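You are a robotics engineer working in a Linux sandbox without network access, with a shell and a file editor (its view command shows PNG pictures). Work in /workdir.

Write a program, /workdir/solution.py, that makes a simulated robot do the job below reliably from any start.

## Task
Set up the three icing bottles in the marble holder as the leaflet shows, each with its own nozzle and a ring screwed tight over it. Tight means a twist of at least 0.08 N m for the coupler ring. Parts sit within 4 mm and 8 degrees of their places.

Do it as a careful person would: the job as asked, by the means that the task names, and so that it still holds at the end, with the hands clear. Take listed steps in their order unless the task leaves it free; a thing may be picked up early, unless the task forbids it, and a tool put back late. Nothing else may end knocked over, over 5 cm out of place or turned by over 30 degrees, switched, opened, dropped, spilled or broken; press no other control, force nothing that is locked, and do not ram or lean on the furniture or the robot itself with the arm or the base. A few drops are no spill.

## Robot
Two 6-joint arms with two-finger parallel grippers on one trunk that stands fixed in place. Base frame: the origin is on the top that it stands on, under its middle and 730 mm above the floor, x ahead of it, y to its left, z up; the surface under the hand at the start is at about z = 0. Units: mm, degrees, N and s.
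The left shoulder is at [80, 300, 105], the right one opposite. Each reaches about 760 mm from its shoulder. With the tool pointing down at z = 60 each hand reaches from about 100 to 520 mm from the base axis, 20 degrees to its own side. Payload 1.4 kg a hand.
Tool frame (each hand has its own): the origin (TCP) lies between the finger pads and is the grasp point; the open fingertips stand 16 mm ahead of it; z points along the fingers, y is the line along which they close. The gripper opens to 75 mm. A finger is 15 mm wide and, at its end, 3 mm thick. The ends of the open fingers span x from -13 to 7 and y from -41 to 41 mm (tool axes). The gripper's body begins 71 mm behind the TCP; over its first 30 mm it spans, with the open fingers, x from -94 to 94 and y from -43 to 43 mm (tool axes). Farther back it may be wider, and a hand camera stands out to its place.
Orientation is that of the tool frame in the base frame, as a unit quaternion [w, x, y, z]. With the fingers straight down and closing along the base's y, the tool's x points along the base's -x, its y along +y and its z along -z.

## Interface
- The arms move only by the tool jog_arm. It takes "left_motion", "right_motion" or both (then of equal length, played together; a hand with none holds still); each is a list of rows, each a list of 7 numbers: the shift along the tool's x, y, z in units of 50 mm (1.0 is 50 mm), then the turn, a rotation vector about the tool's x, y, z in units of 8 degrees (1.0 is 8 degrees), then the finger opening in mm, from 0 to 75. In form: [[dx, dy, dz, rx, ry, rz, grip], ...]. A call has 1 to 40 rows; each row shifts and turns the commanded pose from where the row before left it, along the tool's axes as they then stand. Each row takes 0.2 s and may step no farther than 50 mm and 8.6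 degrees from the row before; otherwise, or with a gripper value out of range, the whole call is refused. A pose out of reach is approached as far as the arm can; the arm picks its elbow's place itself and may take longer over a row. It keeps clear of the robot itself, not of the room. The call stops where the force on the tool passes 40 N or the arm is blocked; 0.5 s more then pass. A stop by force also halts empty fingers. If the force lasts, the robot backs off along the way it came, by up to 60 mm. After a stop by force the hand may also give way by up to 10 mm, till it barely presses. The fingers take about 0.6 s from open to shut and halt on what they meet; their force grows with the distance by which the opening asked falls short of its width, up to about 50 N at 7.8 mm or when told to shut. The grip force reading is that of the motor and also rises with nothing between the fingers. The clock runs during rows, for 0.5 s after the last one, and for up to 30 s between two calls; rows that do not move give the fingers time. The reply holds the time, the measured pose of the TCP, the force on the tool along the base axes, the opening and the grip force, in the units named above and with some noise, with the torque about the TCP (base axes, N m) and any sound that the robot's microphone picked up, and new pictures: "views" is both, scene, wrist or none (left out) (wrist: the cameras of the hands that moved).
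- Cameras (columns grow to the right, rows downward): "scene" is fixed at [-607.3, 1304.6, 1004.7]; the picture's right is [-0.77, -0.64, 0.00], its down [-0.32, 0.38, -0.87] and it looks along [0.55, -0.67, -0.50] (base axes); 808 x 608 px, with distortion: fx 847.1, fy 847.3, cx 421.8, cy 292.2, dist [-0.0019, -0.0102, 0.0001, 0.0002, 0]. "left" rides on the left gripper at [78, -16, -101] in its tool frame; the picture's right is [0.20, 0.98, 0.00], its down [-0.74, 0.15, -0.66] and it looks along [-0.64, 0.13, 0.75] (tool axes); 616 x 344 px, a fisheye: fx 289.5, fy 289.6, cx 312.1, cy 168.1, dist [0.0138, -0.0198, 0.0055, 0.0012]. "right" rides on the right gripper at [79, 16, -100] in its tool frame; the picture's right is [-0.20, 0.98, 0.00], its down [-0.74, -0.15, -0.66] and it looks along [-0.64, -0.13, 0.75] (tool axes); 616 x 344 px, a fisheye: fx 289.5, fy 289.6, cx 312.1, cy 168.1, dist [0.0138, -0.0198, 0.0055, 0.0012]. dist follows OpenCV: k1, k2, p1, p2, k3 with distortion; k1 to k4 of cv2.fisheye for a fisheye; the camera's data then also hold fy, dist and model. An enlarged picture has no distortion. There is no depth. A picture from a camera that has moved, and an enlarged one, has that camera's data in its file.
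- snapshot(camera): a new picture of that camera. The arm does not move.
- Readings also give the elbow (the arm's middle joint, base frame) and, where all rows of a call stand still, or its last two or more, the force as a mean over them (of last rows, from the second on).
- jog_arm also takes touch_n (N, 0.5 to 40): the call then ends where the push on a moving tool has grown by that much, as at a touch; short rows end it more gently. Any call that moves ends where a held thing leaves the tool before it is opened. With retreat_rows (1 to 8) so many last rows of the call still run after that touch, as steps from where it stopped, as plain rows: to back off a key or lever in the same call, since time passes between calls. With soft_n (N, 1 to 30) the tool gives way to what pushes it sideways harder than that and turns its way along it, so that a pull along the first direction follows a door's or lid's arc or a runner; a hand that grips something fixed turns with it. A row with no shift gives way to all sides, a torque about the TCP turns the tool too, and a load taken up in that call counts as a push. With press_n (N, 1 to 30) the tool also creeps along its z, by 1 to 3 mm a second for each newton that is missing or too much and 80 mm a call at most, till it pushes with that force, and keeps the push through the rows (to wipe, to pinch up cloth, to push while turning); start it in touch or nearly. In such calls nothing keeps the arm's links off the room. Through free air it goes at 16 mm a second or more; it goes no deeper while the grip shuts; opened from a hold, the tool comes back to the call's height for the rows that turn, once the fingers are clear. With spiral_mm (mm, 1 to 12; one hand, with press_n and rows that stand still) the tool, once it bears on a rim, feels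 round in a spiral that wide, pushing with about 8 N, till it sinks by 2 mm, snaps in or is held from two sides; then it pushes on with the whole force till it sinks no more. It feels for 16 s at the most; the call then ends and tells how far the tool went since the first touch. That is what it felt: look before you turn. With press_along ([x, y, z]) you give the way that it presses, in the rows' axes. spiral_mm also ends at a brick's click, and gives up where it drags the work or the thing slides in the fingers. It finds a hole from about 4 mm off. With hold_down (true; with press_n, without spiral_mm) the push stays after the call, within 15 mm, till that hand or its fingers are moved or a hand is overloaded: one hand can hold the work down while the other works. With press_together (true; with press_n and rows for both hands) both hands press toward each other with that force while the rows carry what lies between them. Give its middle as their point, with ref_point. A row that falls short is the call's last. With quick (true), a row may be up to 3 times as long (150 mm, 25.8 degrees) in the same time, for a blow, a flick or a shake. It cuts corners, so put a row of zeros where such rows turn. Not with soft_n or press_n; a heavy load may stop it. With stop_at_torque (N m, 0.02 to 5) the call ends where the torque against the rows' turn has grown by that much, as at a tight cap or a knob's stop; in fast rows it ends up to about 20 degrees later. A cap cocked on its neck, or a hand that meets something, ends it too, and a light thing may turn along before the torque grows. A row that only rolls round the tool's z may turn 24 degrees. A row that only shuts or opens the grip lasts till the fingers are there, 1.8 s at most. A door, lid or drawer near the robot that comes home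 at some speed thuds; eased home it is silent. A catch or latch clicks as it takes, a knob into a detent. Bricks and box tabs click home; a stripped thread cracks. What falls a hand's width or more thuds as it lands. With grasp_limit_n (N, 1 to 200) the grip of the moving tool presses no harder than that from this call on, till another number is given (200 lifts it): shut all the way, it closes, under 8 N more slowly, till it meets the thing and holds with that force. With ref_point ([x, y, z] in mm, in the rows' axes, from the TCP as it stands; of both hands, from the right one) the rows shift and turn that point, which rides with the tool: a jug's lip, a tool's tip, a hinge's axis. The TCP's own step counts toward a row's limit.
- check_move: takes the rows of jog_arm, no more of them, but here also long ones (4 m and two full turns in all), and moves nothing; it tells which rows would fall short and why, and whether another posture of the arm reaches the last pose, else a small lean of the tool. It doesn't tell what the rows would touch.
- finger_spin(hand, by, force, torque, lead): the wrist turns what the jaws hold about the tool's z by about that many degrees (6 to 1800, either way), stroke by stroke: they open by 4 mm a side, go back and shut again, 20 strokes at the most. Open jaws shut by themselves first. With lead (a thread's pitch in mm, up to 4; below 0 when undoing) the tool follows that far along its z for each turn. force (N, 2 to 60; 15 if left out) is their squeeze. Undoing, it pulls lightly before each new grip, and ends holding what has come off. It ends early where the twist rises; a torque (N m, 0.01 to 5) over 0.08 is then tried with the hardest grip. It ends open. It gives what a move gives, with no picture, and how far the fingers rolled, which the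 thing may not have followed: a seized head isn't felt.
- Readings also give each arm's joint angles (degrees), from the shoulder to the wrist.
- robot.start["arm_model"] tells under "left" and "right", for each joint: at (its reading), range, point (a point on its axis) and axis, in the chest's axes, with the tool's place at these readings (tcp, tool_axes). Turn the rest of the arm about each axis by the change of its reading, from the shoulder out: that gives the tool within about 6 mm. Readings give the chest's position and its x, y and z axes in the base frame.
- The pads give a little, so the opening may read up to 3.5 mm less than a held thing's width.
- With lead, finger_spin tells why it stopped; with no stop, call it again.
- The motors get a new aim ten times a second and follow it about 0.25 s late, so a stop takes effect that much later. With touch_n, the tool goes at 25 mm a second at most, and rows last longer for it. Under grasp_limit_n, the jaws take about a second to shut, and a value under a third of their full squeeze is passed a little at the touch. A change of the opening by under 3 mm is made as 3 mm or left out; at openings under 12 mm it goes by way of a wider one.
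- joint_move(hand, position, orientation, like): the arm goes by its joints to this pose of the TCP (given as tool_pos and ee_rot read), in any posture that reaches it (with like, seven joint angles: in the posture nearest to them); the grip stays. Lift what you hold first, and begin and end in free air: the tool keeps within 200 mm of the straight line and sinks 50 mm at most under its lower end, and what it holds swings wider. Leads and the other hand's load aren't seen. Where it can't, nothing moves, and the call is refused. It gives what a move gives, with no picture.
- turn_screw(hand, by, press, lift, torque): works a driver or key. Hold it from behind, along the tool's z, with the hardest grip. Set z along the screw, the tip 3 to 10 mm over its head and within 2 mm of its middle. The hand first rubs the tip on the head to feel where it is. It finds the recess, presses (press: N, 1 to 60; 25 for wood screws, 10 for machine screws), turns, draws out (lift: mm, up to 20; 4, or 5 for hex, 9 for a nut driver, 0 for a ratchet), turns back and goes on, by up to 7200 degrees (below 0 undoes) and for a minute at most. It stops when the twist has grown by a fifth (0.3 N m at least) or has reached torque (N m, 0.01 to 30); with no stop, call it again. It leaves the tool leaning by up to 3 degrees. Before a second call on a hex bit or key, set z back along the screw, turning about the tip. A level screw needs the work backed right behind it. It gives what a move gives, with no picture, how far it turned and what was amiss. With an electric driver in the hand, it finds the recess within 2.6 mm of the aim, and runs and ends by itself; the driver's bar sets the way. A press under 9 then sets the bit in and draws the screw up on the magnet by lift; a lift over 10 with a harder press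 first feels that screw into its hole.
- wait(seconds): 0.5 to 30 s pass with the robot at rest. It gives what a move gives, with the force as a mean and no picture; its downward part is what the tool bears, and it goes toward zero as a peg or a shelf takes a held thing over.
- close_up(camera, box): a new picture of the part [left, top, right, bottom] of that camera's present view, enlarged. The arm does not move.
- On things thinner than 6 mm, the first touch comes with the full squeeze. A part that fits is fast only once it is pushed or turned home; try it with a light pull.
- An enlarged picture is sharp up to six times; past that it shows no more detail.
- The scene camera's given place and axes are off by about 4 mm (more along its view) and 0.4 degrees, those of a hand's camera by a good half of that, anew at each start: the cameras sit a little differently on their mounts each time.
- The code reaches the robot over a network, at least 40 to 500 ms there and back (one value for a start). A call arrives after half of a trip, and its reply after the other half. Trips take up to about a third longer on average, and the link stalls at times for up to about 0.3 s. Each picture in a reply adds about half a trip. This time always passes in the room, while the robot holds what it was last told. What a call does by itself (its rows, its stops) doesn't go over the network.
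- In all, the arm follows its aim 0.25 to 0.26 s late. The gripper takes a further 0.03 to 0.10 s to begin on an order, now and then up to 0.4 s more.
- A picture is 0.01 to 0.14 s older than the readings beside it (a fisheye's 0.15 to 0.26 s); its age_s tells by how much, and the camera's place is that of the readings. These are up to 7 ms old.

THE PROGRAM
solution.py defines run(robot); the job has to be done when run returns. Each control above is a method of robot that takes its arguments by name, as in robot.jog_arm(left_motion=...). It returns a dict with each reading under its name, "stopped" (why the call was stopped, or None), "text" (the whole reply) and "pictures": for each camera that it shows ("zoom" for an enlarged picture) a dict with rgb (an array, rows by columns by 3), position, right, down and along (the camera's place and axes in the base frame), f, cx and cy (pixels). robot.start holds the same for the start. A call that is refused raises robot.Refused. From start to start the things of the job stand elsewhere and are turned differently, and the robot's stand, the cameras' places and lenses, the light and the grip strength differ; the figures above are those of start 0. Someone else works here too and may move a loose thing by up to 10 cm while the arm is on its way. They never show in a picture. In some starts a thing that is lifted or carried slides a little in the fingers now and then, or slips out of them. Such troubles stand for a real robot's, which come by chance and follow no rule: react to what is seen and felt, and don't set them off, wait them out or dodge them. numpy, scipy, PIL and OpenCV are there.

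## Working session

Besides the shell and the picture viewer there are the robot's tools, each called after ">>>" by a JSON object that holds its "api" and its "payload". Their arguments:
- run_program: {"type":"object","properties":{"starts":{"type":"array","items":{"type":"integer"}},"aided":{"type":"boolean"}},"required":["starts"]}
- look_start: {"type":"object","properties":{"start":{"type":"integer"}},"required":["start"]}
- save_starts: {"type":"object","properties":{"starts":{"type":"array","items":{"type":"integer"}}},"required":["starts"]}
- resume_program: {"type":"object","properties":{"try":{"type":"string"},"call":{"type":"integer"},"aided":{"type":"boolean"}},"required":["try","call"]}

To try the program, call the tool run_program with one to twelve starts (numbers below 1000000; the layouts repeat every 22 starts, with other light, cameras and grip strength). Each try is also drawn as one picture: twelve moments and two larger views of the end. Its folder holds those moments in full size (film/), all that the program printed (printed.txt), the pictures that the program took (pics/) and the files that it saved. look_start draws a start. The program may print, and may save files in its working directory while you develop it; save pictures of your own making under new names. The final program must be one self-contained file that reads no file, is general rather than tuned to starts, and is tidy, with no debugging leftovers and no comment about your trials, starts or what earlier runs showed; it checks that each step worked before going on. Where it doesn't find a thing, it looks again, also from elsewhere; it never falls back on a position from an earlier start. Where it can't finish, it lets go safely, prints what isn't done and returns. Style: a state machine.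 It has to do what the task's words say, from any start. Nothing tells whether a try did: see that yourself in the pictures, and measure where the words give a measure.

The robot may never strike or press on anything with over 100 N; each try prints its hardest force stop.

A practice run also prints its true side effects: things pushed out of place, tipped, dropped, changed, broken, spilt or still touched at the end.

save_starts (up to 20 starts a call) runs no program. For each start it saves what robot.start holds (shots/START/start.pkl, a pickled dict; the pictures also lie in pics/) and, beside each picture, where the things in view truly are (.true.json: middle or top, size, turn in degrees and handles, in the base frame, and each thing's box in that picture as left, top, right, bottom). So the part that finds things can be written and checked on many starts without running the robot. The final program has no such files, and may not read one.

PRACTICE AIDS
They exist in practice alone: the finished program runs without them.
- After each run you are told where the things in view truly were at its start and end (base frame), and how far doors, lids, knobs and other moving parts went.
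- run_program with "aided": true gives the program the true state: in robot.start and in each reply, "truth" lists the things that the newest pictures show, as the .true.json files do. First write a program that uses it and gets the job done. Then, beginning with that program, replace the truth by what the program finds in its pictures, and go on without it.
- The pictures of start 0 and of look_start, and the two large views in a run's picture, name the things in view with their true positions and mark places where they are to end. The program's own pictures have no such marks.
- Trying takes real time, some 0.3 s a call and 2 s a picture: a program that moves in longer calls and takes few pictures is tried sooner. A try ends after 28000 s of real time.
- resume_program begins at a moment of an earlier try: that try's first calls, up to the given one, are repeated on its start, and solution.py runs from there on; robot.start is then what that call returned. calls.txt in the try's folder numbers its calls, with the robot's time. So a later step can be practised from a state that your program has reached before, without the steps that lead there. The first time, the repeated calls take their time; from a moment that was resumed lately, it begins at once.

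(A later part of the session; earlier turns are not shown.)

```bash
cd /workdir && cat src/p8_world.py
```

```text
# --------------------------------------------------------------------------------- world

# Shares of a thing's outline that must fit: to follow it, to find a faint thing, to find any other.
GOOD_MATCH, FAINT_MATCH, SURE_MATCH = .55, .66, .8
ENOUGH_SHOWN, WELL_SHOWN, GOOD_PAINT, MOST_SURPRISE = .25, .6, .4, 7.0
# How far a part can be from the middle of its seat.
SEAT_PLAY = {"bottle": doubt((.5, .5, .2), (.3, .3, 1.5)), "nozzle": doubt((.8, .8, .3), .7),
             "ring": doubt((.5, .5, .8), 1.5)}


def resting(mm, degrees, fallen=False, lever=np.zeros(3)):
    """How unsure the pose of a thing on the table is; what has fallen may lean on something."""
    return doubt((mm, mm, 2 if fallen else .3), (*[4 if fallen else .2] * 2, degrees), lever)


class World:
    """The arms, the things of the job, and what the cameras tell of them."""

    def __init__(self, robot):
        self.robot, self.belief, self.random = robot, Belief(), np.random.default_rng(0)
        self.arms = [Arm(robot, name, self.belief) for name in SIDES]
        self.pictures = robot.start["pictures"]
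        self.scene = Body(self.belief, reported_pose(self.pictures["scene"]), doubt(5, .45))
        self.holder = Thing(self.belief, "holder", HOLDER)
        self.leaflet = Thing(self.belief, "leaflet", LEAFLET)
        self.parts = [Thing(self.belief, name, shape) for name, shape in (
            [(f"{paint} bottle", shape) for paint, shape in BOTTLES.items()] + [("ring", RING)] * 3
            + [(f"{paint} nozzle", shape) for paint, shape in sorted(NOZZLES.items())])]
        self.things = [self.holder, self.leaflet] + self.parts
        self.table = np.zeros(MAP_XY.shape[:2], bool)       # where bare table has been seen
        self.searched = np.zeros(MAP_XY.shape[:2])          # how well each place has been looked at
        self.probe = Thing(self.belief, "probe", RING)      # stands in for a thing to try a pose

    def stack(self, pocket):
        return [part for part in self.parts if pocket and part.pocket == pocket]

    def base(self, kind, pocket):
        """What a part rests on in a pocket, and its place on that; for a ring, before screwing."""
        if kind == "bottle" or not self.stack(pocket):
            return self.holder, frame((POCKET_X[pocket], POCKET_Y, POCKET_FLOOR + SEAT_HEIGHT[kind]))
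        return self.stack(pocket)[0], frame(SEAT_HEIGHT[kind] * UP)

    def seat(self, kind, pocket):
        base, place = self.base(kind, pocket)
        return base.pose @ place

    def lose(self, thing):
        """Forgets where a thing is, but for the place to begin the search at."""
        for part in self.parts:
            if part.carrier is thing and thing is not self.holder:
                self.lose(part)
        self.distrust(thing)
        thing.put(thing.pose, doubt(1, 1), trust=MISSING)
        thing.pocket = None
        self.searched[:] = 0

    @staticmethod
    def distrust(thing):
        if thing.trust >= KNOWN:
            thing.trust, thing.last_known, thing.vain_looks = DOUBTFUL, thing.pose, 0

    def miss(self, thing):
        if thing.trust == CHECKED:
            thing.trust = KNOWN
        elif thing.trust == KNOWN:
            self.distrust(thing)
        else:
            self.lose(thing)

    def at_seat(self, part, pocket):
        return norm((part.pose - self.seat(part.kind, pocket))[:3, 3]) < 35

    def next_parts(self, pocket):
        """The loose parts that may go into a pocket next; one that sits askew there comes alone."""
        names = (f"{pocket} bottle", f"{NOZZLE_FOR[pocket]} nozzle", "ring", None)
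        parts = [part for part in self.parts
                 if part.name == names[len(self.stack(pocket))] and not part.pocket]
        return [part for part in parts if self.at_seat(part, pocket)] or parts

    def adopt(self, part, pocket):
        """Counts a part as set up if it sits on its seat; a ring may be at any depth of its thread."""
        base, place = self.base(part.kind, pocket)
        off = inv(base.pose @ place) @ part.pose
        sunk = np.clip(-off[2, 3], 0, THREAD_DEPTH if part.kind == "ring" else 0)
        if norm(off[:3, 3] + sunk * UP) > 3.5 or lean(off) > 7 * DEG:
            return False
        part.put(place @ frame(-sunk * UP), SEAT_PLAY[part.kind], base)
        part.pocket = pocket
        return True

    def others(self, *left_out):
        return [(thing.shape, thing.pose) for thing in self.things
                if thing.found and thing not in left_out]

    def blocks(self, *left_out):
        return [block.moved(pose) for shape, pose in self.others(*left_out) for block in shape.blocks]

    def room(self, arm, gap, left_out=()):
        """An arm's free space while the other arm is parked."""
        load = next((part for part in self.parts if part.carrier is arm and part not in left_out), None)
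        return Room(arm, self.blocks(load, *left_out), gap, load)

    def free_spots(self, part):
        """Roomy places on the table, handy for one arm, the other or both, to set a part down."""
        bare = blur(self.table, 8)[::5, ::5] > .85
        points = np.c_[MAP_XY[::5, ::5][bare], np.zeros(bare.sum())]
        free = np.min([block.distance(points + 5 * UP) for block in self.blocks(part) + FIXTURES], 0)
        upright, *tipped = RESTS[part.kind][:1 if lean(part.pose) < 30 * DEG else 3]
        rests = [turned(2, angle * DEG) @ upright for angle in (0, 30, 60)[:3 if part.kind == "bottle" else 1]]
        rests += [turned(2, angle * DEG) @ rest for rest in tipped[:1] for angle in range(0, 360, 90)]
        rests += tipped[1:]
        spots = []
        for sides in ((1,), (-1,), (1, -1)):
            score = np.where(free > (85 if tipped else 50), 1.5 * np.minimum(free, 110), -np.inf)
            score -= np.mean([np.abs(norm(points - foot(side), axis=1) - 380) for side in sides], 0)
            for _ in range(2 if tipped else 3):
                if np.isfinite(score).any():
                    spot = points[score.argmax()]
                    score[norm(points - spot, axis=1) < 90] = -np.inf
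                    x, y, _ = spot - foot(sides[0])
                    spots += [centred(turned(2, np.arctan2(y, x)) @ rest, part.shape.middle, spot)
                              for rest in rests]
        return spots

    # ---- pictures

    def locate(self, view):
        """Brings a view's pose, and the robot in it, up to date with the belief."""
        shapes, balls = [], [MAST_BALLS]
        for arm in self.arms:
            if view.camera is arm.camera:
                shapes += [(shape, arm.pose @ frame((0, way * arm.gap / 2, 0)))
                           for way, shape in FINGERS.items()] + [(PALM, arm.pose)]
            else:
                balls.append(arm_balls(arm.side, arm.joints, arm.gap))
        view.locate(view.camera.pose, shapes, np.vstack(balls))
        return view

    def hand_view(self, arm):
        arm.jog([arm.aim], views="wrist")
        arm.forget_play()
        return self.locate(View(arm.camera, arm.reply["pictures"][arm.name]))

    def scene_view(self):
        return self.locate(View(self.scene, self.robot.snapshot(camera="scene")["pictures"]["scene"]))

    def close_view(self, point, radius):
        """The scene camera's enlarged picture of what is around a point, if it has that in view."""
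        whole = View(self.scene, self.pictures["scene"])
        middle = whole.project(point)
        if not whole.within(middle):
            return None
        half = whole.size * np.clip(radius / whole.pixel_size(point) / whole.size[1], 1 / 12, .49)
        middle = np.clip(middle, half, whole.size - 1 - half)
        box = np.r_[middle - half, middle + half].astype(int).tolist()
        picture = self.robot.close_up(camera="scene", box=box)["pictures"]["zoom"]
        lens = inv(reported_pose(self.pictures["scene"])) @ reported_pose(picture)
        scale = min(1, norm(point - whole.eye) / picture["f"] / .6)
        return self.locate(View(self.scene, picture, lens, scale))

    # ---- measuring

    def prior(self, view, thing):
        """How the thing's pose in the view depends on the belief, and how unsure that pose is."""
        point = thing.pose[:3, 3]
        levers = thing.levers(point) - view.camera.levers(point)
        blur_mm = (6 if thing.shape is LEAFLET else .3) + .5 * view.pixel_size(point)
        floor = doubt(blur_mm, blur_mm / thing.shape.radius / DEG)
        return levers, levers @ self.belief.spread @ levers.T + floor

    def sight(self, view, thing, others):
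        spread = self.prior(view, thing)[1]
        sighting = measure(view, thing.shape, thing.pose, spread, others)
        sighting.paint = paint_share(view, thing.shape, sighting.pose, others)
        step = offset(sighting.pose, thing.pose)
        sighting.surprise = np.sqrt(step @ np.linalg.solve(spread, step))
        return sighting

    def accept(self, view, thing, sighting):
        step = offset(sighting.pose, thing.pose)
        self.belief.update(*self.prior(view, thing), step, sighting.information)
        self.locate(view)

    def observe(self, view, thing, telling=WELL_SHOWN):
        """Measures a thing where it should be, and says whether it is there.

        Says None if it does not fit but less than the telling share of it could show."""
        if not view.resolves(thing.shape, thing.pose[:3, 3]):
            return None
        sighting = self.sight(view, thing, self.others(thing))
        if sighting.shown < ENOUGH_SHOWN:
            return None
        needed = GOOD_MATCH if sighting.paint > GOOD_PAINT else SURE_MATCH
        if sighting.match < needed or sighting.surprise > MOST_SURPRISE:
            return False if sighting.shown > telling else None
        if view.camera is not self.scene and (thing.pocket or self.convincing(view, thing, sighting)):
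            thing.trust = min(thing.trust + 1, CHECKED)
        self.accept(view, thing, sighting)
        return True

    def find_mount(self, view, arm):
        """Learns how the camera sits on the hand from where it shows the open fingers."""
        self.probe.shape = OPEN_FINGERS
        self.probe.put(frame(), doubt(.1, .1), arm)
        view.locate(arm.camera.pose)
        sighting = self.sight(view, self.probe, [(PALM, arm.pose)])
        if sighting.match > GOOD_MATCH:
            self.accept(view, self.probe, sighting)
        self.locate(view)

    def guesses(self, view, thing):
        """Resting poses, with their spread, at which the view shows something like the thing."""
        found = [] if thing.last_known is None else [(thing.last_known, resting(10, 10, thing.fallen))]
        if thing.shape.spots:
            return found + [(pose, resting(10, 3)) for pose in spot_poses(view, thing.shape, 14)]
        heart = thing.shape.solids[0].points.mean(0)
        rests = list(itertools.product((0, HOLDER_TOP) if thing.vain_looks > 5 else (0,), RESTS[thing.kind]))
        for floor, rest in rests if thing.fallen else rests[:1]:
            lying = abs(rest[2, 2]) < .5
            degrees = 15 if lying else 26 if thing.kind == "bottle" else 3
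            for place in self.patches(view, thing, floor, apply(rest, heart)[2])[:3 if lying else 10]:
                for angle in range(0, 360, 45 if lying else 360):
                    pose = centred(turned(2, angle * DEG) @ rest, heart, place)
                    found.append((pose, resting(10, degrees, thing.fallen, pose[:3, 3] - place)))
        return found

    def patches(self, view, thing, floor, height):
        """Places on a floor over which, at this height, the view shows the thing's colour."""
        solid = thing.shape.solids[0]
        clear = cv2.erode(view.uncovered(self.others(thing, self.holder if floor else None)), np.ones((5, 5)))
        plan = view.plan(clear * view.mask("detail" if solid.paint == "silver" else solid.paint), floor + height)
        places = np.pad(peaks(plan, np.ptp(solid.points[:, 0]), .05, 150), ((0, 0), (0, 1)), constant_values=floor)
        return [place for place in places[self.possible(places, thing)] if view.resolves(thing.shape, place)
                and (solid.paint != "silver" or floor or table_share(view, thing.shape, frame(place), clear) > .7)]

    def possible(self, places, *left_out):
        """Which places are within reach, not taken, and on the table or on top of the holder."""
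        near = np.min([norm(places - foot(arm.side), axis=-1) for arm in self.arms], 0) < 800
        free = np.min([block.distance(places + 5 * UP) for block in self.blocks(*left_out) + FIXTURES], 0)
        borne = (places[..., 2] == 0) | (HOLDER.blocks[0].moved(self.holder.pose).distance(places) < 5)
        return near & (free > 4) & borne

    def rivals(self, thing, pose):
        """The other parts that are believed to be where the thing would be at this pose."""
        return [part for part in self.parts
                if part.found and part is not thing and (not part.pocket or part.kind == thing.kind)
                and norm(part.middle - apply(pose, thing.shape.middle)) < 20]

    def convincing(self, view, thing, sighting):
        paint, on_table = thing.shape.solids[0].paint, sighting.pose[2, 3] < 25
        needed = FAINT_MATCH if on_table and paint in ("silver", "paper") else SURE_MATCH
        if (sighting.shown < (.4 if thing.shape.spots else WELL_SHOWN)
                or sighting.match < needed or sighting.paint < GOOD_PAINT
                or any(part.trust >= KNOWN for part in self.rivals(thing, sighting.pose))):
            return False
        # Much else is grey or black, but not with bare table all round it.
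        if on_table and paint in ("silver", "black"):
            return table_share(view, thing.shape, sighting.pose, view.uncovered(self.others(thing))) > .8
        return True

    def discover(self, view, thing):
        """Looks over the whole view for a thing whose place is not known."""
        self.probe.shape, found = thing.shape, []
        for guess, spread in self.guesses(view, thing):
            self.probe.put(guess, spread)
            sighting = self.sight(view, self.probe, self.others(thing))
            if view.resolves(thing.shape, guess[:3, 3]) and self.convincing(view, thing, sighting):
                # Edges that have the expected contrast say more than edges of any kind.
                telling = 1 + .25 * thing.shape.outline(sighting.pose, view.eye)[:, 5].any(1).mean()
                found.append((sighting.match * sighting.shown**.2 * telling, guess, sighting))
        if found:
            _, guess, sighting = max(found, key=lambda item: item[0])
            # The guess came from this same view, so it says nothing of where on the table it is.
            angle = heading(sighting.pose @ inv(guess))
            guess = centred(turned(2, angle) @ guess, np.zeros(3), sighting.pose[:3, 3] * (1, 1, 0))
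            thing.put(guess, resting(300, 60, thing.fallen), trust=DOUBTFUL)
            self.accept(view, thing, refine(view, thing.shape, sighting.pose, guess,
                                            self.prior(view, thing)[1], self.others(thing)))
            for part in self.rivals(thing, thing.pose):
                self.lose(part)
        return bool(found)

    def study(self, view):
        """Checks all known things in a view and looks for the others.  Returns what it saw."""
        verdicts = {thing: self.observe(view, thing) for thing in self.things
                    if thing.found and not isinstance(thing.carrier, Arm)}
        for thing in self.things:
            # A part that is set up moves with what it sits on, so that has to show for it to be missed.
            if verdicts.get(thing) is False and (not thing.pocket or verdicts.get(thing.carrier)):
                self.miss(thing)
            if not thing.found:
                self.discover(view, thing)
        clear = view.uncovered(self.others())
        self.table |= view.plan(clear * view.mask("table"), 0) > .5
        distance = norm(np.dstack([MAP_XY, 0 * self.table]) - view.eye, axis=-1)
        self.searched += view.plan(clear, 0) * np.clip(2 - distance / view.focal[0], 0, 1)
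        return verdicts

    def unsearched(self, last_pose, spread):
        """Some places where a missing thing may be: near the table seen so far, and little looked at."""
        places = np.dstack([MAP_XY, 0 * self.table])[::5, ::5]
        weight = np.exp(-2 * self.searched[::5, ::5]) * np.minimum(blur(self.table[::5, ::5], 4), .3)**2
        weight = (weight + 1e-6) * self.possible(places)
        around, spread = ((300, 0), 400) if last_pose is None else (last_pose[:2, 3], spread)
        weight *= np.exp(-norm(places[..., :2] - around, axis=-1) / spread)
        return self.random.choice(places.reshape(-1, 3), 80, p=weight.ravel() / weight.sum())
```

```bash
cd /workdir && cat src/p9_job.py; cat dev/wrap.py
```

```text
# ----------------------------------------------------------------------------------- job

MOST_SETBACKS, MOST_LOOKS = 16, 20      # in a row, without getting a step further
# Heights over its seat by which a part goes down; it is lined up at the first.
DESCENT = {"bottle": (35, 20, 0), "nozzle": (19, 0), "ring": (54, 38, 18, 7, 0)}
GUIDED = {"bottle": 10, "nozzle": 4, "ring": 13}    # from this height a part slides home by itself
# Shifts along and across the pads at which a part that has caught on a rim is tried again.
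ASIDE = ((1.2, 0), (-1.2, 0), (2.2, 0), (.5, 1.2), (.5, -1.2), (-2.2, 0), (1.8, 1), (1.8, -1))
LEEWAY = {"bottle": 1.5, "nozzle": 2.5, "ring": 1}  # the scale of those shifts
TIGHT_TORQUE = .2       # N m; well over the 0.08 asked for, since the reading is rough


def in_fingers(pose, loose=1.0):
    """How unsure a held part's pose is: it can slide between the pads and swing about them."""
    return doubt((2.5 * loose, .5, 2.5 * loose), (1.5 * loose, 5 * loose, 1.5 * loose), pose[:3, 3] - PINCH)


class Job:
    """The state machine.  Each state is a method that returns the next state."""

    def __init__(self, robot):
        self.robot, self.world = robot, World(robot)
        self.troubles = (Setback, robot.Refused)
        self.pocket = None      # the colour of the pocket being worked on
        self.move = None        # the transfer under way
        self.hold = None        # how its part was taken up: its pose in the tool frame
        self.jams = 0           # how often it did not go in from this hold
        self.strokes = None     # the screwing under way
        self.tight = set()      # pockets whose ring is tight
        self.calibrated = False
        self.setbacks = 0       # since the last step that was done

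    def run(self):
        state = self.raise_hands
        while state:
            try:
                state = state()
            except self.troubles as trouble:
                print(f"Setback in {state.__name__}: {trouble}")
                self.setbacks += 1
                state = self.recover if self.setbacks < MOST_SETBACKS else self.give_up

    # ---- common moves

    def go(self, arm, joints):
        for other in self.world.arms:
            if other is not arm:
                self.park(other)
        arm.travel(self.world.room(arm, arm.gap).route(joints))

    def go_to(self, arm, pose, pivot=PINCH):
        joints, leans = arm.solve(pose[None], apply(pose, pivot)[None], 35 * DEG, DEG)
        if np.isinf(leans[0]):
            raise Setback(f"the {arm.name} arm does not reach its place")
        self.go(arm, joints[0])

    def park(self, arm):
        if np.abs(arm.joints - parked(arm.side)).max() > 6 * DEG:
            arm.travel(self.world.room(arm, arm.gap).route(parked(arm.side)))

    def look_at(self, points, distance, arms=None):
        """Takes the hand that sees the points best to where it does, and returns its view."""
        score, joints, arm = max(((*viewpoint(self.world, arm, points, distance), arm)
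                                  for arm in arms or self.world.arms), key=lambda option: option[0])
        if score <= 0:
            raise Setback("no hand can look there")
        arm.viewpoints.append(joints)
        self.go(arm, joints)
        return self.world.hand_view(arm)

    def unsure(self):
        return [thing for thing in [self.world.holder] + self.world.parts if thing.trust < KNOWN]

    def held(self):
        return next((part for part in self.world.parts if isinstance(part.carrier, Arm)), None)

    # ---- finding things

    def raise_hands(self):
        for arm in self.world.arms:
            self.world.find_mount(self.world.hand_view(arm), arm)
            arm.travel([*arm.line(frame(170 * UP) @ arm.pose), parked(arm.side)])
        return self.search

    def survey(self):
        """Looks over the table with the scene camera, piece by piece."""
        world = self.world
        world.study(world.scene_view())
        for x, y in itertools.product((180, 540), (0, 400, -400)):
            if not all(thing.found for thing in world.things):
                view = world.close_view(np.array([x, y, 20]), 250)
                if view:
                    world.study(view)

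    def calibrate(self):
        world = self.world
        for arm in world.arms:
            for distance in (380, 300, 240):
                world.study(self.look_at(apply(world.holder.pose, HOLDER.points), distance, [arm]))
                if not world.holder.found:
                    return self.search
        self.calibrated = True
        return self.search

    def search(self):
        world = self.world
        vain = Counter()
        for look in range(MOST_LOOKS):
            if world.holder.found and not self.calibrated:
                return self.calibrate
            if not self.unsure():
                return self.choose
            thing = self.unsure()[0]
            thing.vain_looks += 1
            if thing.found:
                world.study(self.look_at(thing.middle[None], 170 + 1.2 * thing.shape.radius))
                vain[thing] += 1
                if thing.trust == DOUBTFUL and vain[thing] % 4 == 0:
                    world.lose(thing)
            elif look % 6 == (0 if thing.last_known is None else 3):
                self.survey()
            else:
                thing.fallen |= look > (8 if thing.last_known is None else 1) and thing in world.parts
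                world.study(self.look_at(world.unsearched(thing.last_known, 60 + 40 * look), 300))
        raise Setback("not found: " + ", ".join(thing.name for thing in self.unsure()))

    # ---- moving a part

    def choose(self):
        world = self.world
        if self.unsure():
            return self.search
        if self.held():
            return self.replan
        for pocket in POCKET_X:
            while any(world.adopt(part, pocket) for part in world.next_parts(pocket)):
                self.tight.discard(pocket)
        self.tight = {pocket for pocket in self.tight if not world.next_parts(pocket)}
        pockets = sorted(set(POCKET_X) - self.tight, key=lambda pocket: -min(
            norm(world.seat("bottle", pocket)[:3, 3] - foot(side)) for side in SIDES.values()))
        if not pockets:
            return self.inspect
        for self.pocket in pockets:
            if not world.next_parts(self.pocket):
                return self.engage
        step = min(len(world.stack(pocket)) for pocket in pockets)
        for self.pocket in pockets:
            if len(world.stack(self.pocket)) == step:
                self.move = cheapest(plan_transfer(world, part, self.pocket)
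                                     for part in world.next_parts(self.pocket))
                if np.isfinite(self.move.cost):
                    return self.approach
        raise Setback(f"no hand can bring the {self.move.part.name} to its place")

    def replan(self):
        """Goes on with a part that is still held, or sets it down to take it anew."""
        held = self.held()
        hold = replace(self.move.pick.grip, pose=inv(held.value), width=held.carrier.gap)
        due = held in self.world.next_parts(self.pocket)
        for set_down in (self.jams > 1 or not due, not due):
            move = plan_transfer(self.world, held, self.pocket, hold, set_down)
            if np.isfinite(move.cost):
                self.move = move
                return self.carry
        return self.put_down

    def approach(self):
        world, part, pick = self.world, self.move.part, self.move.pick
        arm, planned = pick.arm, part.pose
        self.go_to(arm, pick.tool(planned, 1))
        arm.set_grip(pick.grip.opening)
        if world.study(world.hand_view(arm))[part] is False:
            raise Setback(f"the {part.name} is not where it was")
        if self.unsure() or norm((part.pose - planned)[:3, 3]) > 12:
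            return self.choose
        arm.settle(pick.tool(part.pose, .4), within=4)
        if not world.observe(world.hand_view(arm), part):
            raise Setback(f"the {part.name} is not where it was")
        arm.settle(pick.tool(part.pose, .1), within=2.5)
        arm.settle(pick.tool(part.pose))
        return self.grasp

    def check_hold(self):
        grip, arm = self.move.pick.grip, self.move.pick.arm
        if not grip.width - 5 < arm.gap < grip.width + 3:
            raise Setback(f"the {self.move.part.name} is not held well: the opening is {arm.gap} mm")

    def measure_hold(self):
        """Looks how the part sits in the fingers.  Returns the view."""
        world, part = self.world, self.move.part
        view = world.hand_view(self.move.pick.arm)
        self.check_hold()
        part.reset(self.hold, in_fingers(self.hold))
        if not world.observe(view, part) or norm(apply(part.value @ inv(self.hold), PINCH) - PINCH) > 7:
            self.find_in_fingers(view, part)
        return view

    def find_in_fingers(self, view, part):
        """Looks for a part that has slid far along its axis or swung about the pads."""
        world, before, found = self.world, part.value, []
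        for slide, swing in itertools.product((0, .25, .5, .75), (0, 30, -30, 60, -60)):
            guess = (frame(PINCH, turn(1, swing * DEG)) @ frame(-PINCH) @ before
                     @ frame(-slide * part.shape.radius * UP))
            part.reset(guess, in_fingers(guess, 2))
            sighting = world.sight(view, part, world.others(part))
            if sighting.shown > ENOUGH_SHOWN and sighting.match > FAINT_MATCH:
                found.append((sighting.match, inv(part.carrier.pose) @ sighting.pose))
        _, self.hold = max(found, key=lambda item: item[0], default=(0, before))
        part.reset(self.hold, in_fingers(self.hold))

    def grasp(self):
        part, pick = self.move.part, self.move.pick
        pick.arm.set_grip(0, pick.grip.force)
        self.check_hold()
        self.hold, self.jams = inv(pick.grip.pose), 0
        part.put(self.hold, in_fingers(self.hold), pick.arm)
        pick.arm.travel(pick.arm.line(frame(40 * UP) @ pick.arm.pose), 12)
        self.measure_hold()
        return self.carry

    def over_target(self, height):
        """The tool's pose that has the held part so high over its target, and the pivot for it."""
        move = self.move
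        if move.pocket:
            move.target = self.world.seat(move.part.kind, move.pocket)
        return frame(height * UP) @ move.target @ move.place.spin @ inv(move.part.value), move.part.value[:3, 3]

    def check_seat(self, view):
        """Measures the holder and what stands in the pocket being worked on."""
        world = self.world
        verdicts = [world.observe(view, thing, ENOUGH_SHOWN)
                    for thing in [world.holder] + world.stack(self.pocket)]
        if False in verdicts and not any(verdicts):
            world.distrust(world.holder)
            raise Setback("the holder is not where it was")

    def carry(self):
        self.go_to(self.move.place.arm, *self.over_target(self.move.place.way[2] + 12))
        self.check_seat(self.measure_hold())
        return self.insert

    def insert(self):
        move, arm = self.move, self.move.place.arm
        first, *heights = DESCENT[move.part.kind] if move.pocket else (20, 0)
        for _ in range(3):
            arm.settle(*self.over_target(first))
            self.check_seat(self.measure_hold())
            pose, pivot = self.over_target(first)
            if norm((apply(pose, pivot) - apply(arm.pose, pivot))[:2]) < 1.5:
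                break
        for height in heights:
            self.lower(height, ASIDE if move.pocket else ())
            if self.held_height() > max(height + 5, GUIDED[move.part.kind] if move.pocket else first):
                self.jams += 1
                raise Setback(f"the {move.part.name} does not go down")
        return self.release

    def lower(self, height, retries):
        """Lowers the held part; where it catches on a rim, lifts it and tries a little aside."""
        arm = self.move.place.arm

        def joints(level, shift=0 * UP):
            pose, pivot = self.over_target(level)
            return arm.line(frame(shift) @ pose, pivot)[-1]

        arm.follow(arm.line(*self.over_target(height - 1.5)), 6)
        for along, across in retries:
            caught, closing = self.held_height(), arm.pose[:3, 1]
            if caught < height + 2.5:
                break
            shift = (along * np.cross(UP, closing) + across * closing) * LEEWAY[self.move.part.kind]
            arm.follow([joints(caught + 4), joints(caught + 4, shift), joints(height - 2, shift),
                        joints(height - 2, -shift), joints(height - 2)], 3)

    def held_height(self):
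        self.check_hold()
        return (self.move.part.pose - self.move.target)[2, 3]

    def release(self):
        move, part, arm = self.move, self.move.part, self.move.place.arm
        arm.set_grip(min(move.pick.grip.width + 18, move.pick.grip.opening))
        if move.pocket:
            base, place = self.world.base(part.kind, move.pocket)
            part.put(place, doubt(2, 4), base)
        else:
            part.put(move.target, resting(12, 8))
            self.world.distrust(part)
        part.fallen = True
        arm.travel(arm.line(frame(move.place.way) @ arm.pose), 12)
        return self.verify if move.pocket else self.search

    def shows_seated(self, part, arm):
        """Whether the part is seen on its seat, from where the hand is or else from elsewhere."""
        world = self.world
        for look in range(3):
            view = self.look_at(part.middle[None], 200) if look else world.hand_view(arm)
            for thing in dict.fromkeys((world.holder, part.carrier)):
                world.observe(view, thing)
            if world.observe(view, part) and world.adopt(part, self.pocket):
                return True
        part.put(part.pose, doubt(3, 6))
        part.pocket = None
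        world.distrust(part)
        return False

    def verify(self):
        if not self.shows_seated(self.move.part, self.move.place.arm):
            raise Setback(f"the {self.move.part.name} does not sit in its place")
        self.setbacks = 0
        return self.choose

    # ---- screwing

    @property
    def ring(self):
        return next(part for part in self.world.stack(self.pocket) if part.kind == "ring")

    def engage(self):
        self.strokes = plan_strokes(self.world, self.ring)
        visit = self.strokes.visit
        self.go_to(visit.arm, visit.tool(self.ring.pose, 1))
        visit.arm.set_grip(visit.grip.opening)
        for share in (.5, 0):
            self.check_seat(self.world.hand_view(visit.arm))
            visit.arm.settle(visit.tool(self.ring.pose, share), within=1.2 + 4 * share)
        return self.tighten

    def swing(self, start, end):
        """Joint positions that take the hand round the ring from one angle to another."""
        visit, axis = self.strokes.visit, self.ring.carrier.pose @ frame(self.ring.value[2, 3] * UP)
        poses = visit.tool(axis @ turned(2, np.linspace(start, end, 16)))
        joints, leans = visit.arm.solve(poses, poses[:, :3, 3] + poses[:, :3, :3] @ PINCH, 20 * DEG, .5 * DEG)
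        if np.isinf(leans).any():
            raise Setback(f"the {visit.arm.name} arm does not reach round the ring")
        return joints

    def stroke(self, angle, start, end, **options):
        """Swings the open hand from its angle to the start, grips the ring and turns it.

        Returns the angle that it got to, and whether the twist stopped it."""
        arm, grip, ring = self.strokes.visit.arm, self.strokes.visit.grip, self.ring
        arm.travel(self.swing(angle, start))
        arm.set_grip(0, grip.force)
        if abs(arm.gap - grip.width) > 4:
            raise Setback(f"the ring is not held well: the opening is {arm.gap} mm")
        before = arm.pose
        stopped = arm.follow(self.swing(start, end), 26, **options)
        angle = start + offset(arm.pose, before)[5]
        if stopped:
            arm.follow(self.swing(angle, angle + np.sign(end - start) * 9 * DEG), 8)
        arm.set_grip(grip.opening)
        risen = (angle - start) / (2 * np.pi) / THREAD_TURNS * THREAD_DEPTH
        ring.value[2, 3] = np.clip(ring.value[2, 3] + risen, SEAT_HEIGHT["ring"] - THREAD_DEPTH, SEAT_HEIGHT["ring"])
        return angle, bool(stopped)

    def let_go_of_ring(self, angle):
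        """Draws the open hand back and measures how far down its thread the ring is."""
        arm, ring = self.strokes.visit.arm, self.ring
        arm.travel(self.swing(angle, 0))
        arm.travel(arm.line(frame(.5 * self.strokes.visit.way) @ arm.pose), 16)
        ring.reset(ring.value, doubt((.5, .5, 3), 3))
        if not self.shows_seated(ring, arm):
            raise Setback(f"the ring does not sit on the {self.pocket} bottle")
        return SEAT_HEIGHT["ring"] - ring.value[2, 3]

    def tighten(self):
        """Turns the ring clockwise until a fresh stroke is stopped by its twist at once."""
        back, forth = self.strokes.back, self.strokes.forth
        done, angle, stops = 0.0, 0.0, 0
        while done < 2 * np.pi * (THREAD_TURNS + 1.5) and not (stops > 1 and back - angle < 25 * DEG):
            angle, stopped = self.stroke(angle, back, forth, stop_at_torque=TIGHT_TORQUE)
            done, stops = done + back - angle, stops + 1 if stopped else 0
        depth = self.let_go_of_ring(angle)
        print("turned", done / DEG, stops, depth)
        if stops < 2:
            raise Setback(f"the ring on the {self.pocket} bottle does not get tight")
        if depth < THREAD_DEPTH - 3:
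            return self.unscrew
        self.tight.add(self.pocket)
        self.setbacks = 0
        return self.choose

    def unscrew(self):
        """Turns back a ring that binds before it is home, so that its thread can take anew."""
        visit, back, forth = self.strokes.visit, self.strokes.back, self.strokes.forth
        visit.arm.settle(visit.tool(self.ring.pose))
        angle = 0.0
        for _ in range(int(2.5 * np.pi / (back - forth)) + 1):
            angle, _ = self.stroke(angle, forth, back)
        self.let_go_of_ring(angle)
        raise Setback(f"the ring on the {self.pocket} bottle bound before it was home")

    # ---- setbacks and ending

    def recover(self):
        """Finds out what the hands hold, and takes them up out of the way."""
        world = self.world
        for arm in world.arms:
            arm.jog([arm.aim] * 3)
            load = next((part for part in world.parts if part.carrier is arm), None)
            if load and arm.gap < 10:
                load.fallen = True
                world.lose(load)
                load = None
            if not load and arm.grip == 0:
                arm.set_grip(min(max(arm.gap, 30) + 18, WIDE_OPEN))
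            if arm.pose[2, 3] < 200:
                arm.travel(arm.line(frame(50 * UP) @ arm.pose), 12)
            if load:
                self.find_in_fingers(world.hand_view(arm), load)
        part = self.move and self.move.part
        if part and not part.pocket and part is not self.held():
            world.lose(part) if part.carrier else world.distrust(part)
        return self.search

    def inspect(self):
        world = self.world
        world.study(self.look_at(np.array([part.middle for part in world.parts]), 260))
        return self.search if self.unsure() else self.finish

    def put_down(self):
        """Lays what is held on a free place, as nearly upright as the hand can, and lets go."""
        world, part = self.world, self.held()
        arm, tool = part.carrier, plan_laying(world, part)
        self.go_to(arm, frame(50 * UP) @ tool)
        arm.follow(arm.line(tool), 6)
        arm.set_grip(min(arm.gap + 25, WIDE_OPEN))
        part.fallen = True
        world.lose(part)
        arm.travel(arm.line(frame(50 * UP) @ tool), 12)
        return self.search

    def give_up(self):
        with suppress(*self.troubles):
            if self.held():
                self.put_down()
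        for arm in self.world.arms:
            with suppress(*self.troubles):
                if arm.grip == 0:
                    arm.set_grip(min(arm.gap + 18, WIDE_OPEN))
        return self.finish

    def finish(self):
        for arm in self.world.arms:
            with suppress(*self.troubles):
                self.park(arm)
        for pocket in POCKET_X:
            count = len(self.world.stack(pocket))
            steps = ["the bottle is not in the holder", "its nozzle is not on", "its ring is not on"][count:]
            if steps or pocket not in self.tight:
                print(f"Not done, {pocket}: " + ", ".join(steps or ["its ring is not tight"]))


def run(robot):
    Job(robot).run()


# ======================= development wrapper (not part of the solution)
import pickle as _pk, time as _time, traceback as _tb, os as _os
np.set_printoptions(precision=1,suppress=True,linewidth=220)
_log=open('log.txt','w');_S={'truth':[],'n':0,'clock':0,'views':0,'job':None,'note':[]}
def _L(*a): _print(*a,file=_log,flush=True)
_print=print
def print(*a): _L('PRINT',*a)
def _true(th,pose):
    c=[t for t in _S['truth'] if all(k in t['name'] for k in th.name.split())]
    if not c: return None
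    return min(c,key=lambda t:norm(t['centre']-apply(pose,th.shape.middle)))
def _err(th,pose=None):
    pose=th.pose if pose is None else pose;t=_true(th,pose)
    if t is None: return '?'
    dy=(heading(pose)/DEG-t['yaw']+45)%90-45 if th.kind in('bottle','holder','leaflet') else 0
    return '%s y%.0f lean %.0f/%s'%(apply(pose,th.shape.middle)-t['centre'],dy,lean(pose)/DEG,t.get('tilt'))
class _Robot:
    def __init__(s,r): s.r=r;s.start=r.start;s.Refused=r.Refused;_S['truth']=r.start.get('truth',[]);_os.makedirs('views',exist_ok=True)
    def __getattr__(s,n):
        def call(**k):
            r=getattr(s.r,n)(**k);_S['n']+=1;_S['clock']=r.get('clock',_S['clock'])
            if r.get('pictures'):
                _S['pic']=list(r['pictures'].values())[0]
                if 'truth' in r: _S['truth']=r['truth']
            if n=='jog_arm':
                h='left' if 'left_motion' in k else 'right'
                _L('   #%d %.0fs %s %drows'%(_S['n'],r['clock'],h[0],len(k[h+'_motion'])),r[h+'_tool_pos'],'F',r[h+'_ft_force'],'Tz',r[h+'_wrist_torque'][2],'gap',r[h+'_finger_gap'],'STOP '+r['stopped'] if r['stopped'] else '',*['SOUND %s'%r[x] for x in r if 'sound' in x or 'heard' in x])
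            return r
        return call
def _wrap(cls,name,after):
    f=getattr(cls,name)
    def g(self,*a,**k):
        r=f(self,*a,**k);after(self,r,*a);return r
    g.__name__=name;setattr(cls,name,g)
def _view(w,v,*a):
    if v is None: return
    _S['views']+=1;v.id=_S['views'];_L('  VIEW %d call %d'%(v.id,_S['n']),'scene' if v.camera is w.scene else v.camera.carrier.name)
    p=dict(_S['pic']);p['rgb']=cv2.imencode('.png',p['rgb'])[1]
    _pk.dump(dict(pic=p,lens=v.lens,scale=v.focal[0]/p['f'],cam='scene' if v.camera is w.scene else v.camera.carrier.name,truth=_S['truth'],spread=w.belief.spread.astype(np.float64),values=[u.value for u in w.belief.unknowns],state=_S.get('state'),
        things=[(t.trust,t.pocket,t.carrier and t.carrier.name,t.fallen) for t in w.things],arms=[(a.reading,a.gap) for a in w.arms]),open('views/%03d.pkl'%v.id,'wb'))
for _n in('hand_view','scene_view','close_view'): _wrap(World,_n,_view)
def _sight(w,s,v,th,*a): _S['last']=s
_wrap(World,'sight',_sight)
def _obs(w,r,v,th,*a):
    s=_S.pop('last',None)
    if s and s.shown>0: _L('    OBS',th.name,'P' if th.pocket else 'H' if th.carrier else 'T',r,'m%.2f s%.2f p%.2f z%.1f'%(s.match,s.shown,s.paint,s.surprise),'d%.0f'%norm(th.pose[:3,3]-v.eye),_err(th))
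_wrap(World,'observe',_obs)
_wrap(World,'accept',lambda w,r,v,th,s,*a:_S.update(acc=s))
_wrap(World,'discover',lambda w,r,v,th,*a:r and _L('    FOUND',th.name,'m%.2f s%.2f'%(_S['acc'].match,_S['acc'].shown),th.pose[:3,3],_err(th)))
_wrap(World,'find_mount',lambda w,r,v,a:_L('    MOUNT m%.2f'%_S['last'].match,offset(a.camera.value,camera_mount(a.side))*[1,1,1,57,57,57]))
def _state(name):
    f=getattr(Job,name)
    def g(self):
        m=self.move;_S['state']=name;x=''
        if name in('approach','carry'): x='%s %s tilt %.0f w%.0f cost %.1f -> %s %s'%(m.part.name,m.pick.arm.name,np.arctan2(-m.pick.grip.pose[2,0],-m.pick.grip.pose[2,2])/DEG,m.pick.grip.width,m.cost,m.pocket,m.target[:3,3])
        _L('STATE',name,'call',_S['n'],'cpu %.0f'%_time.process_time(),x)
        return f(self)
    g.__name__=name;setattr(Job,name,g)
for _n in('raise_hands','calibrate','search','choose','approach','grasp','carry','insert','release','verify','screw','engage','tighten','unscrew','inspect','recover','finish','give_up','put_down','replan'):
    if hasattr(Job,_n): _state(_n)
def run(robot):
    j=Job(_Robot(robot))
    try: j.run()
    except Exception: _L('CRASH',_tb.format_exc());_print('CRASH')
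    _L('END tight',len(j.tight),'setbacks',j.setbacks,'cpu %.0f'%_time.process_time(),[(a.zero.value/DEG,a.drag/DEG) for a in j.world.arms])
    _print('tight',len(j.tight),'setbacks',j.setbacks)
```

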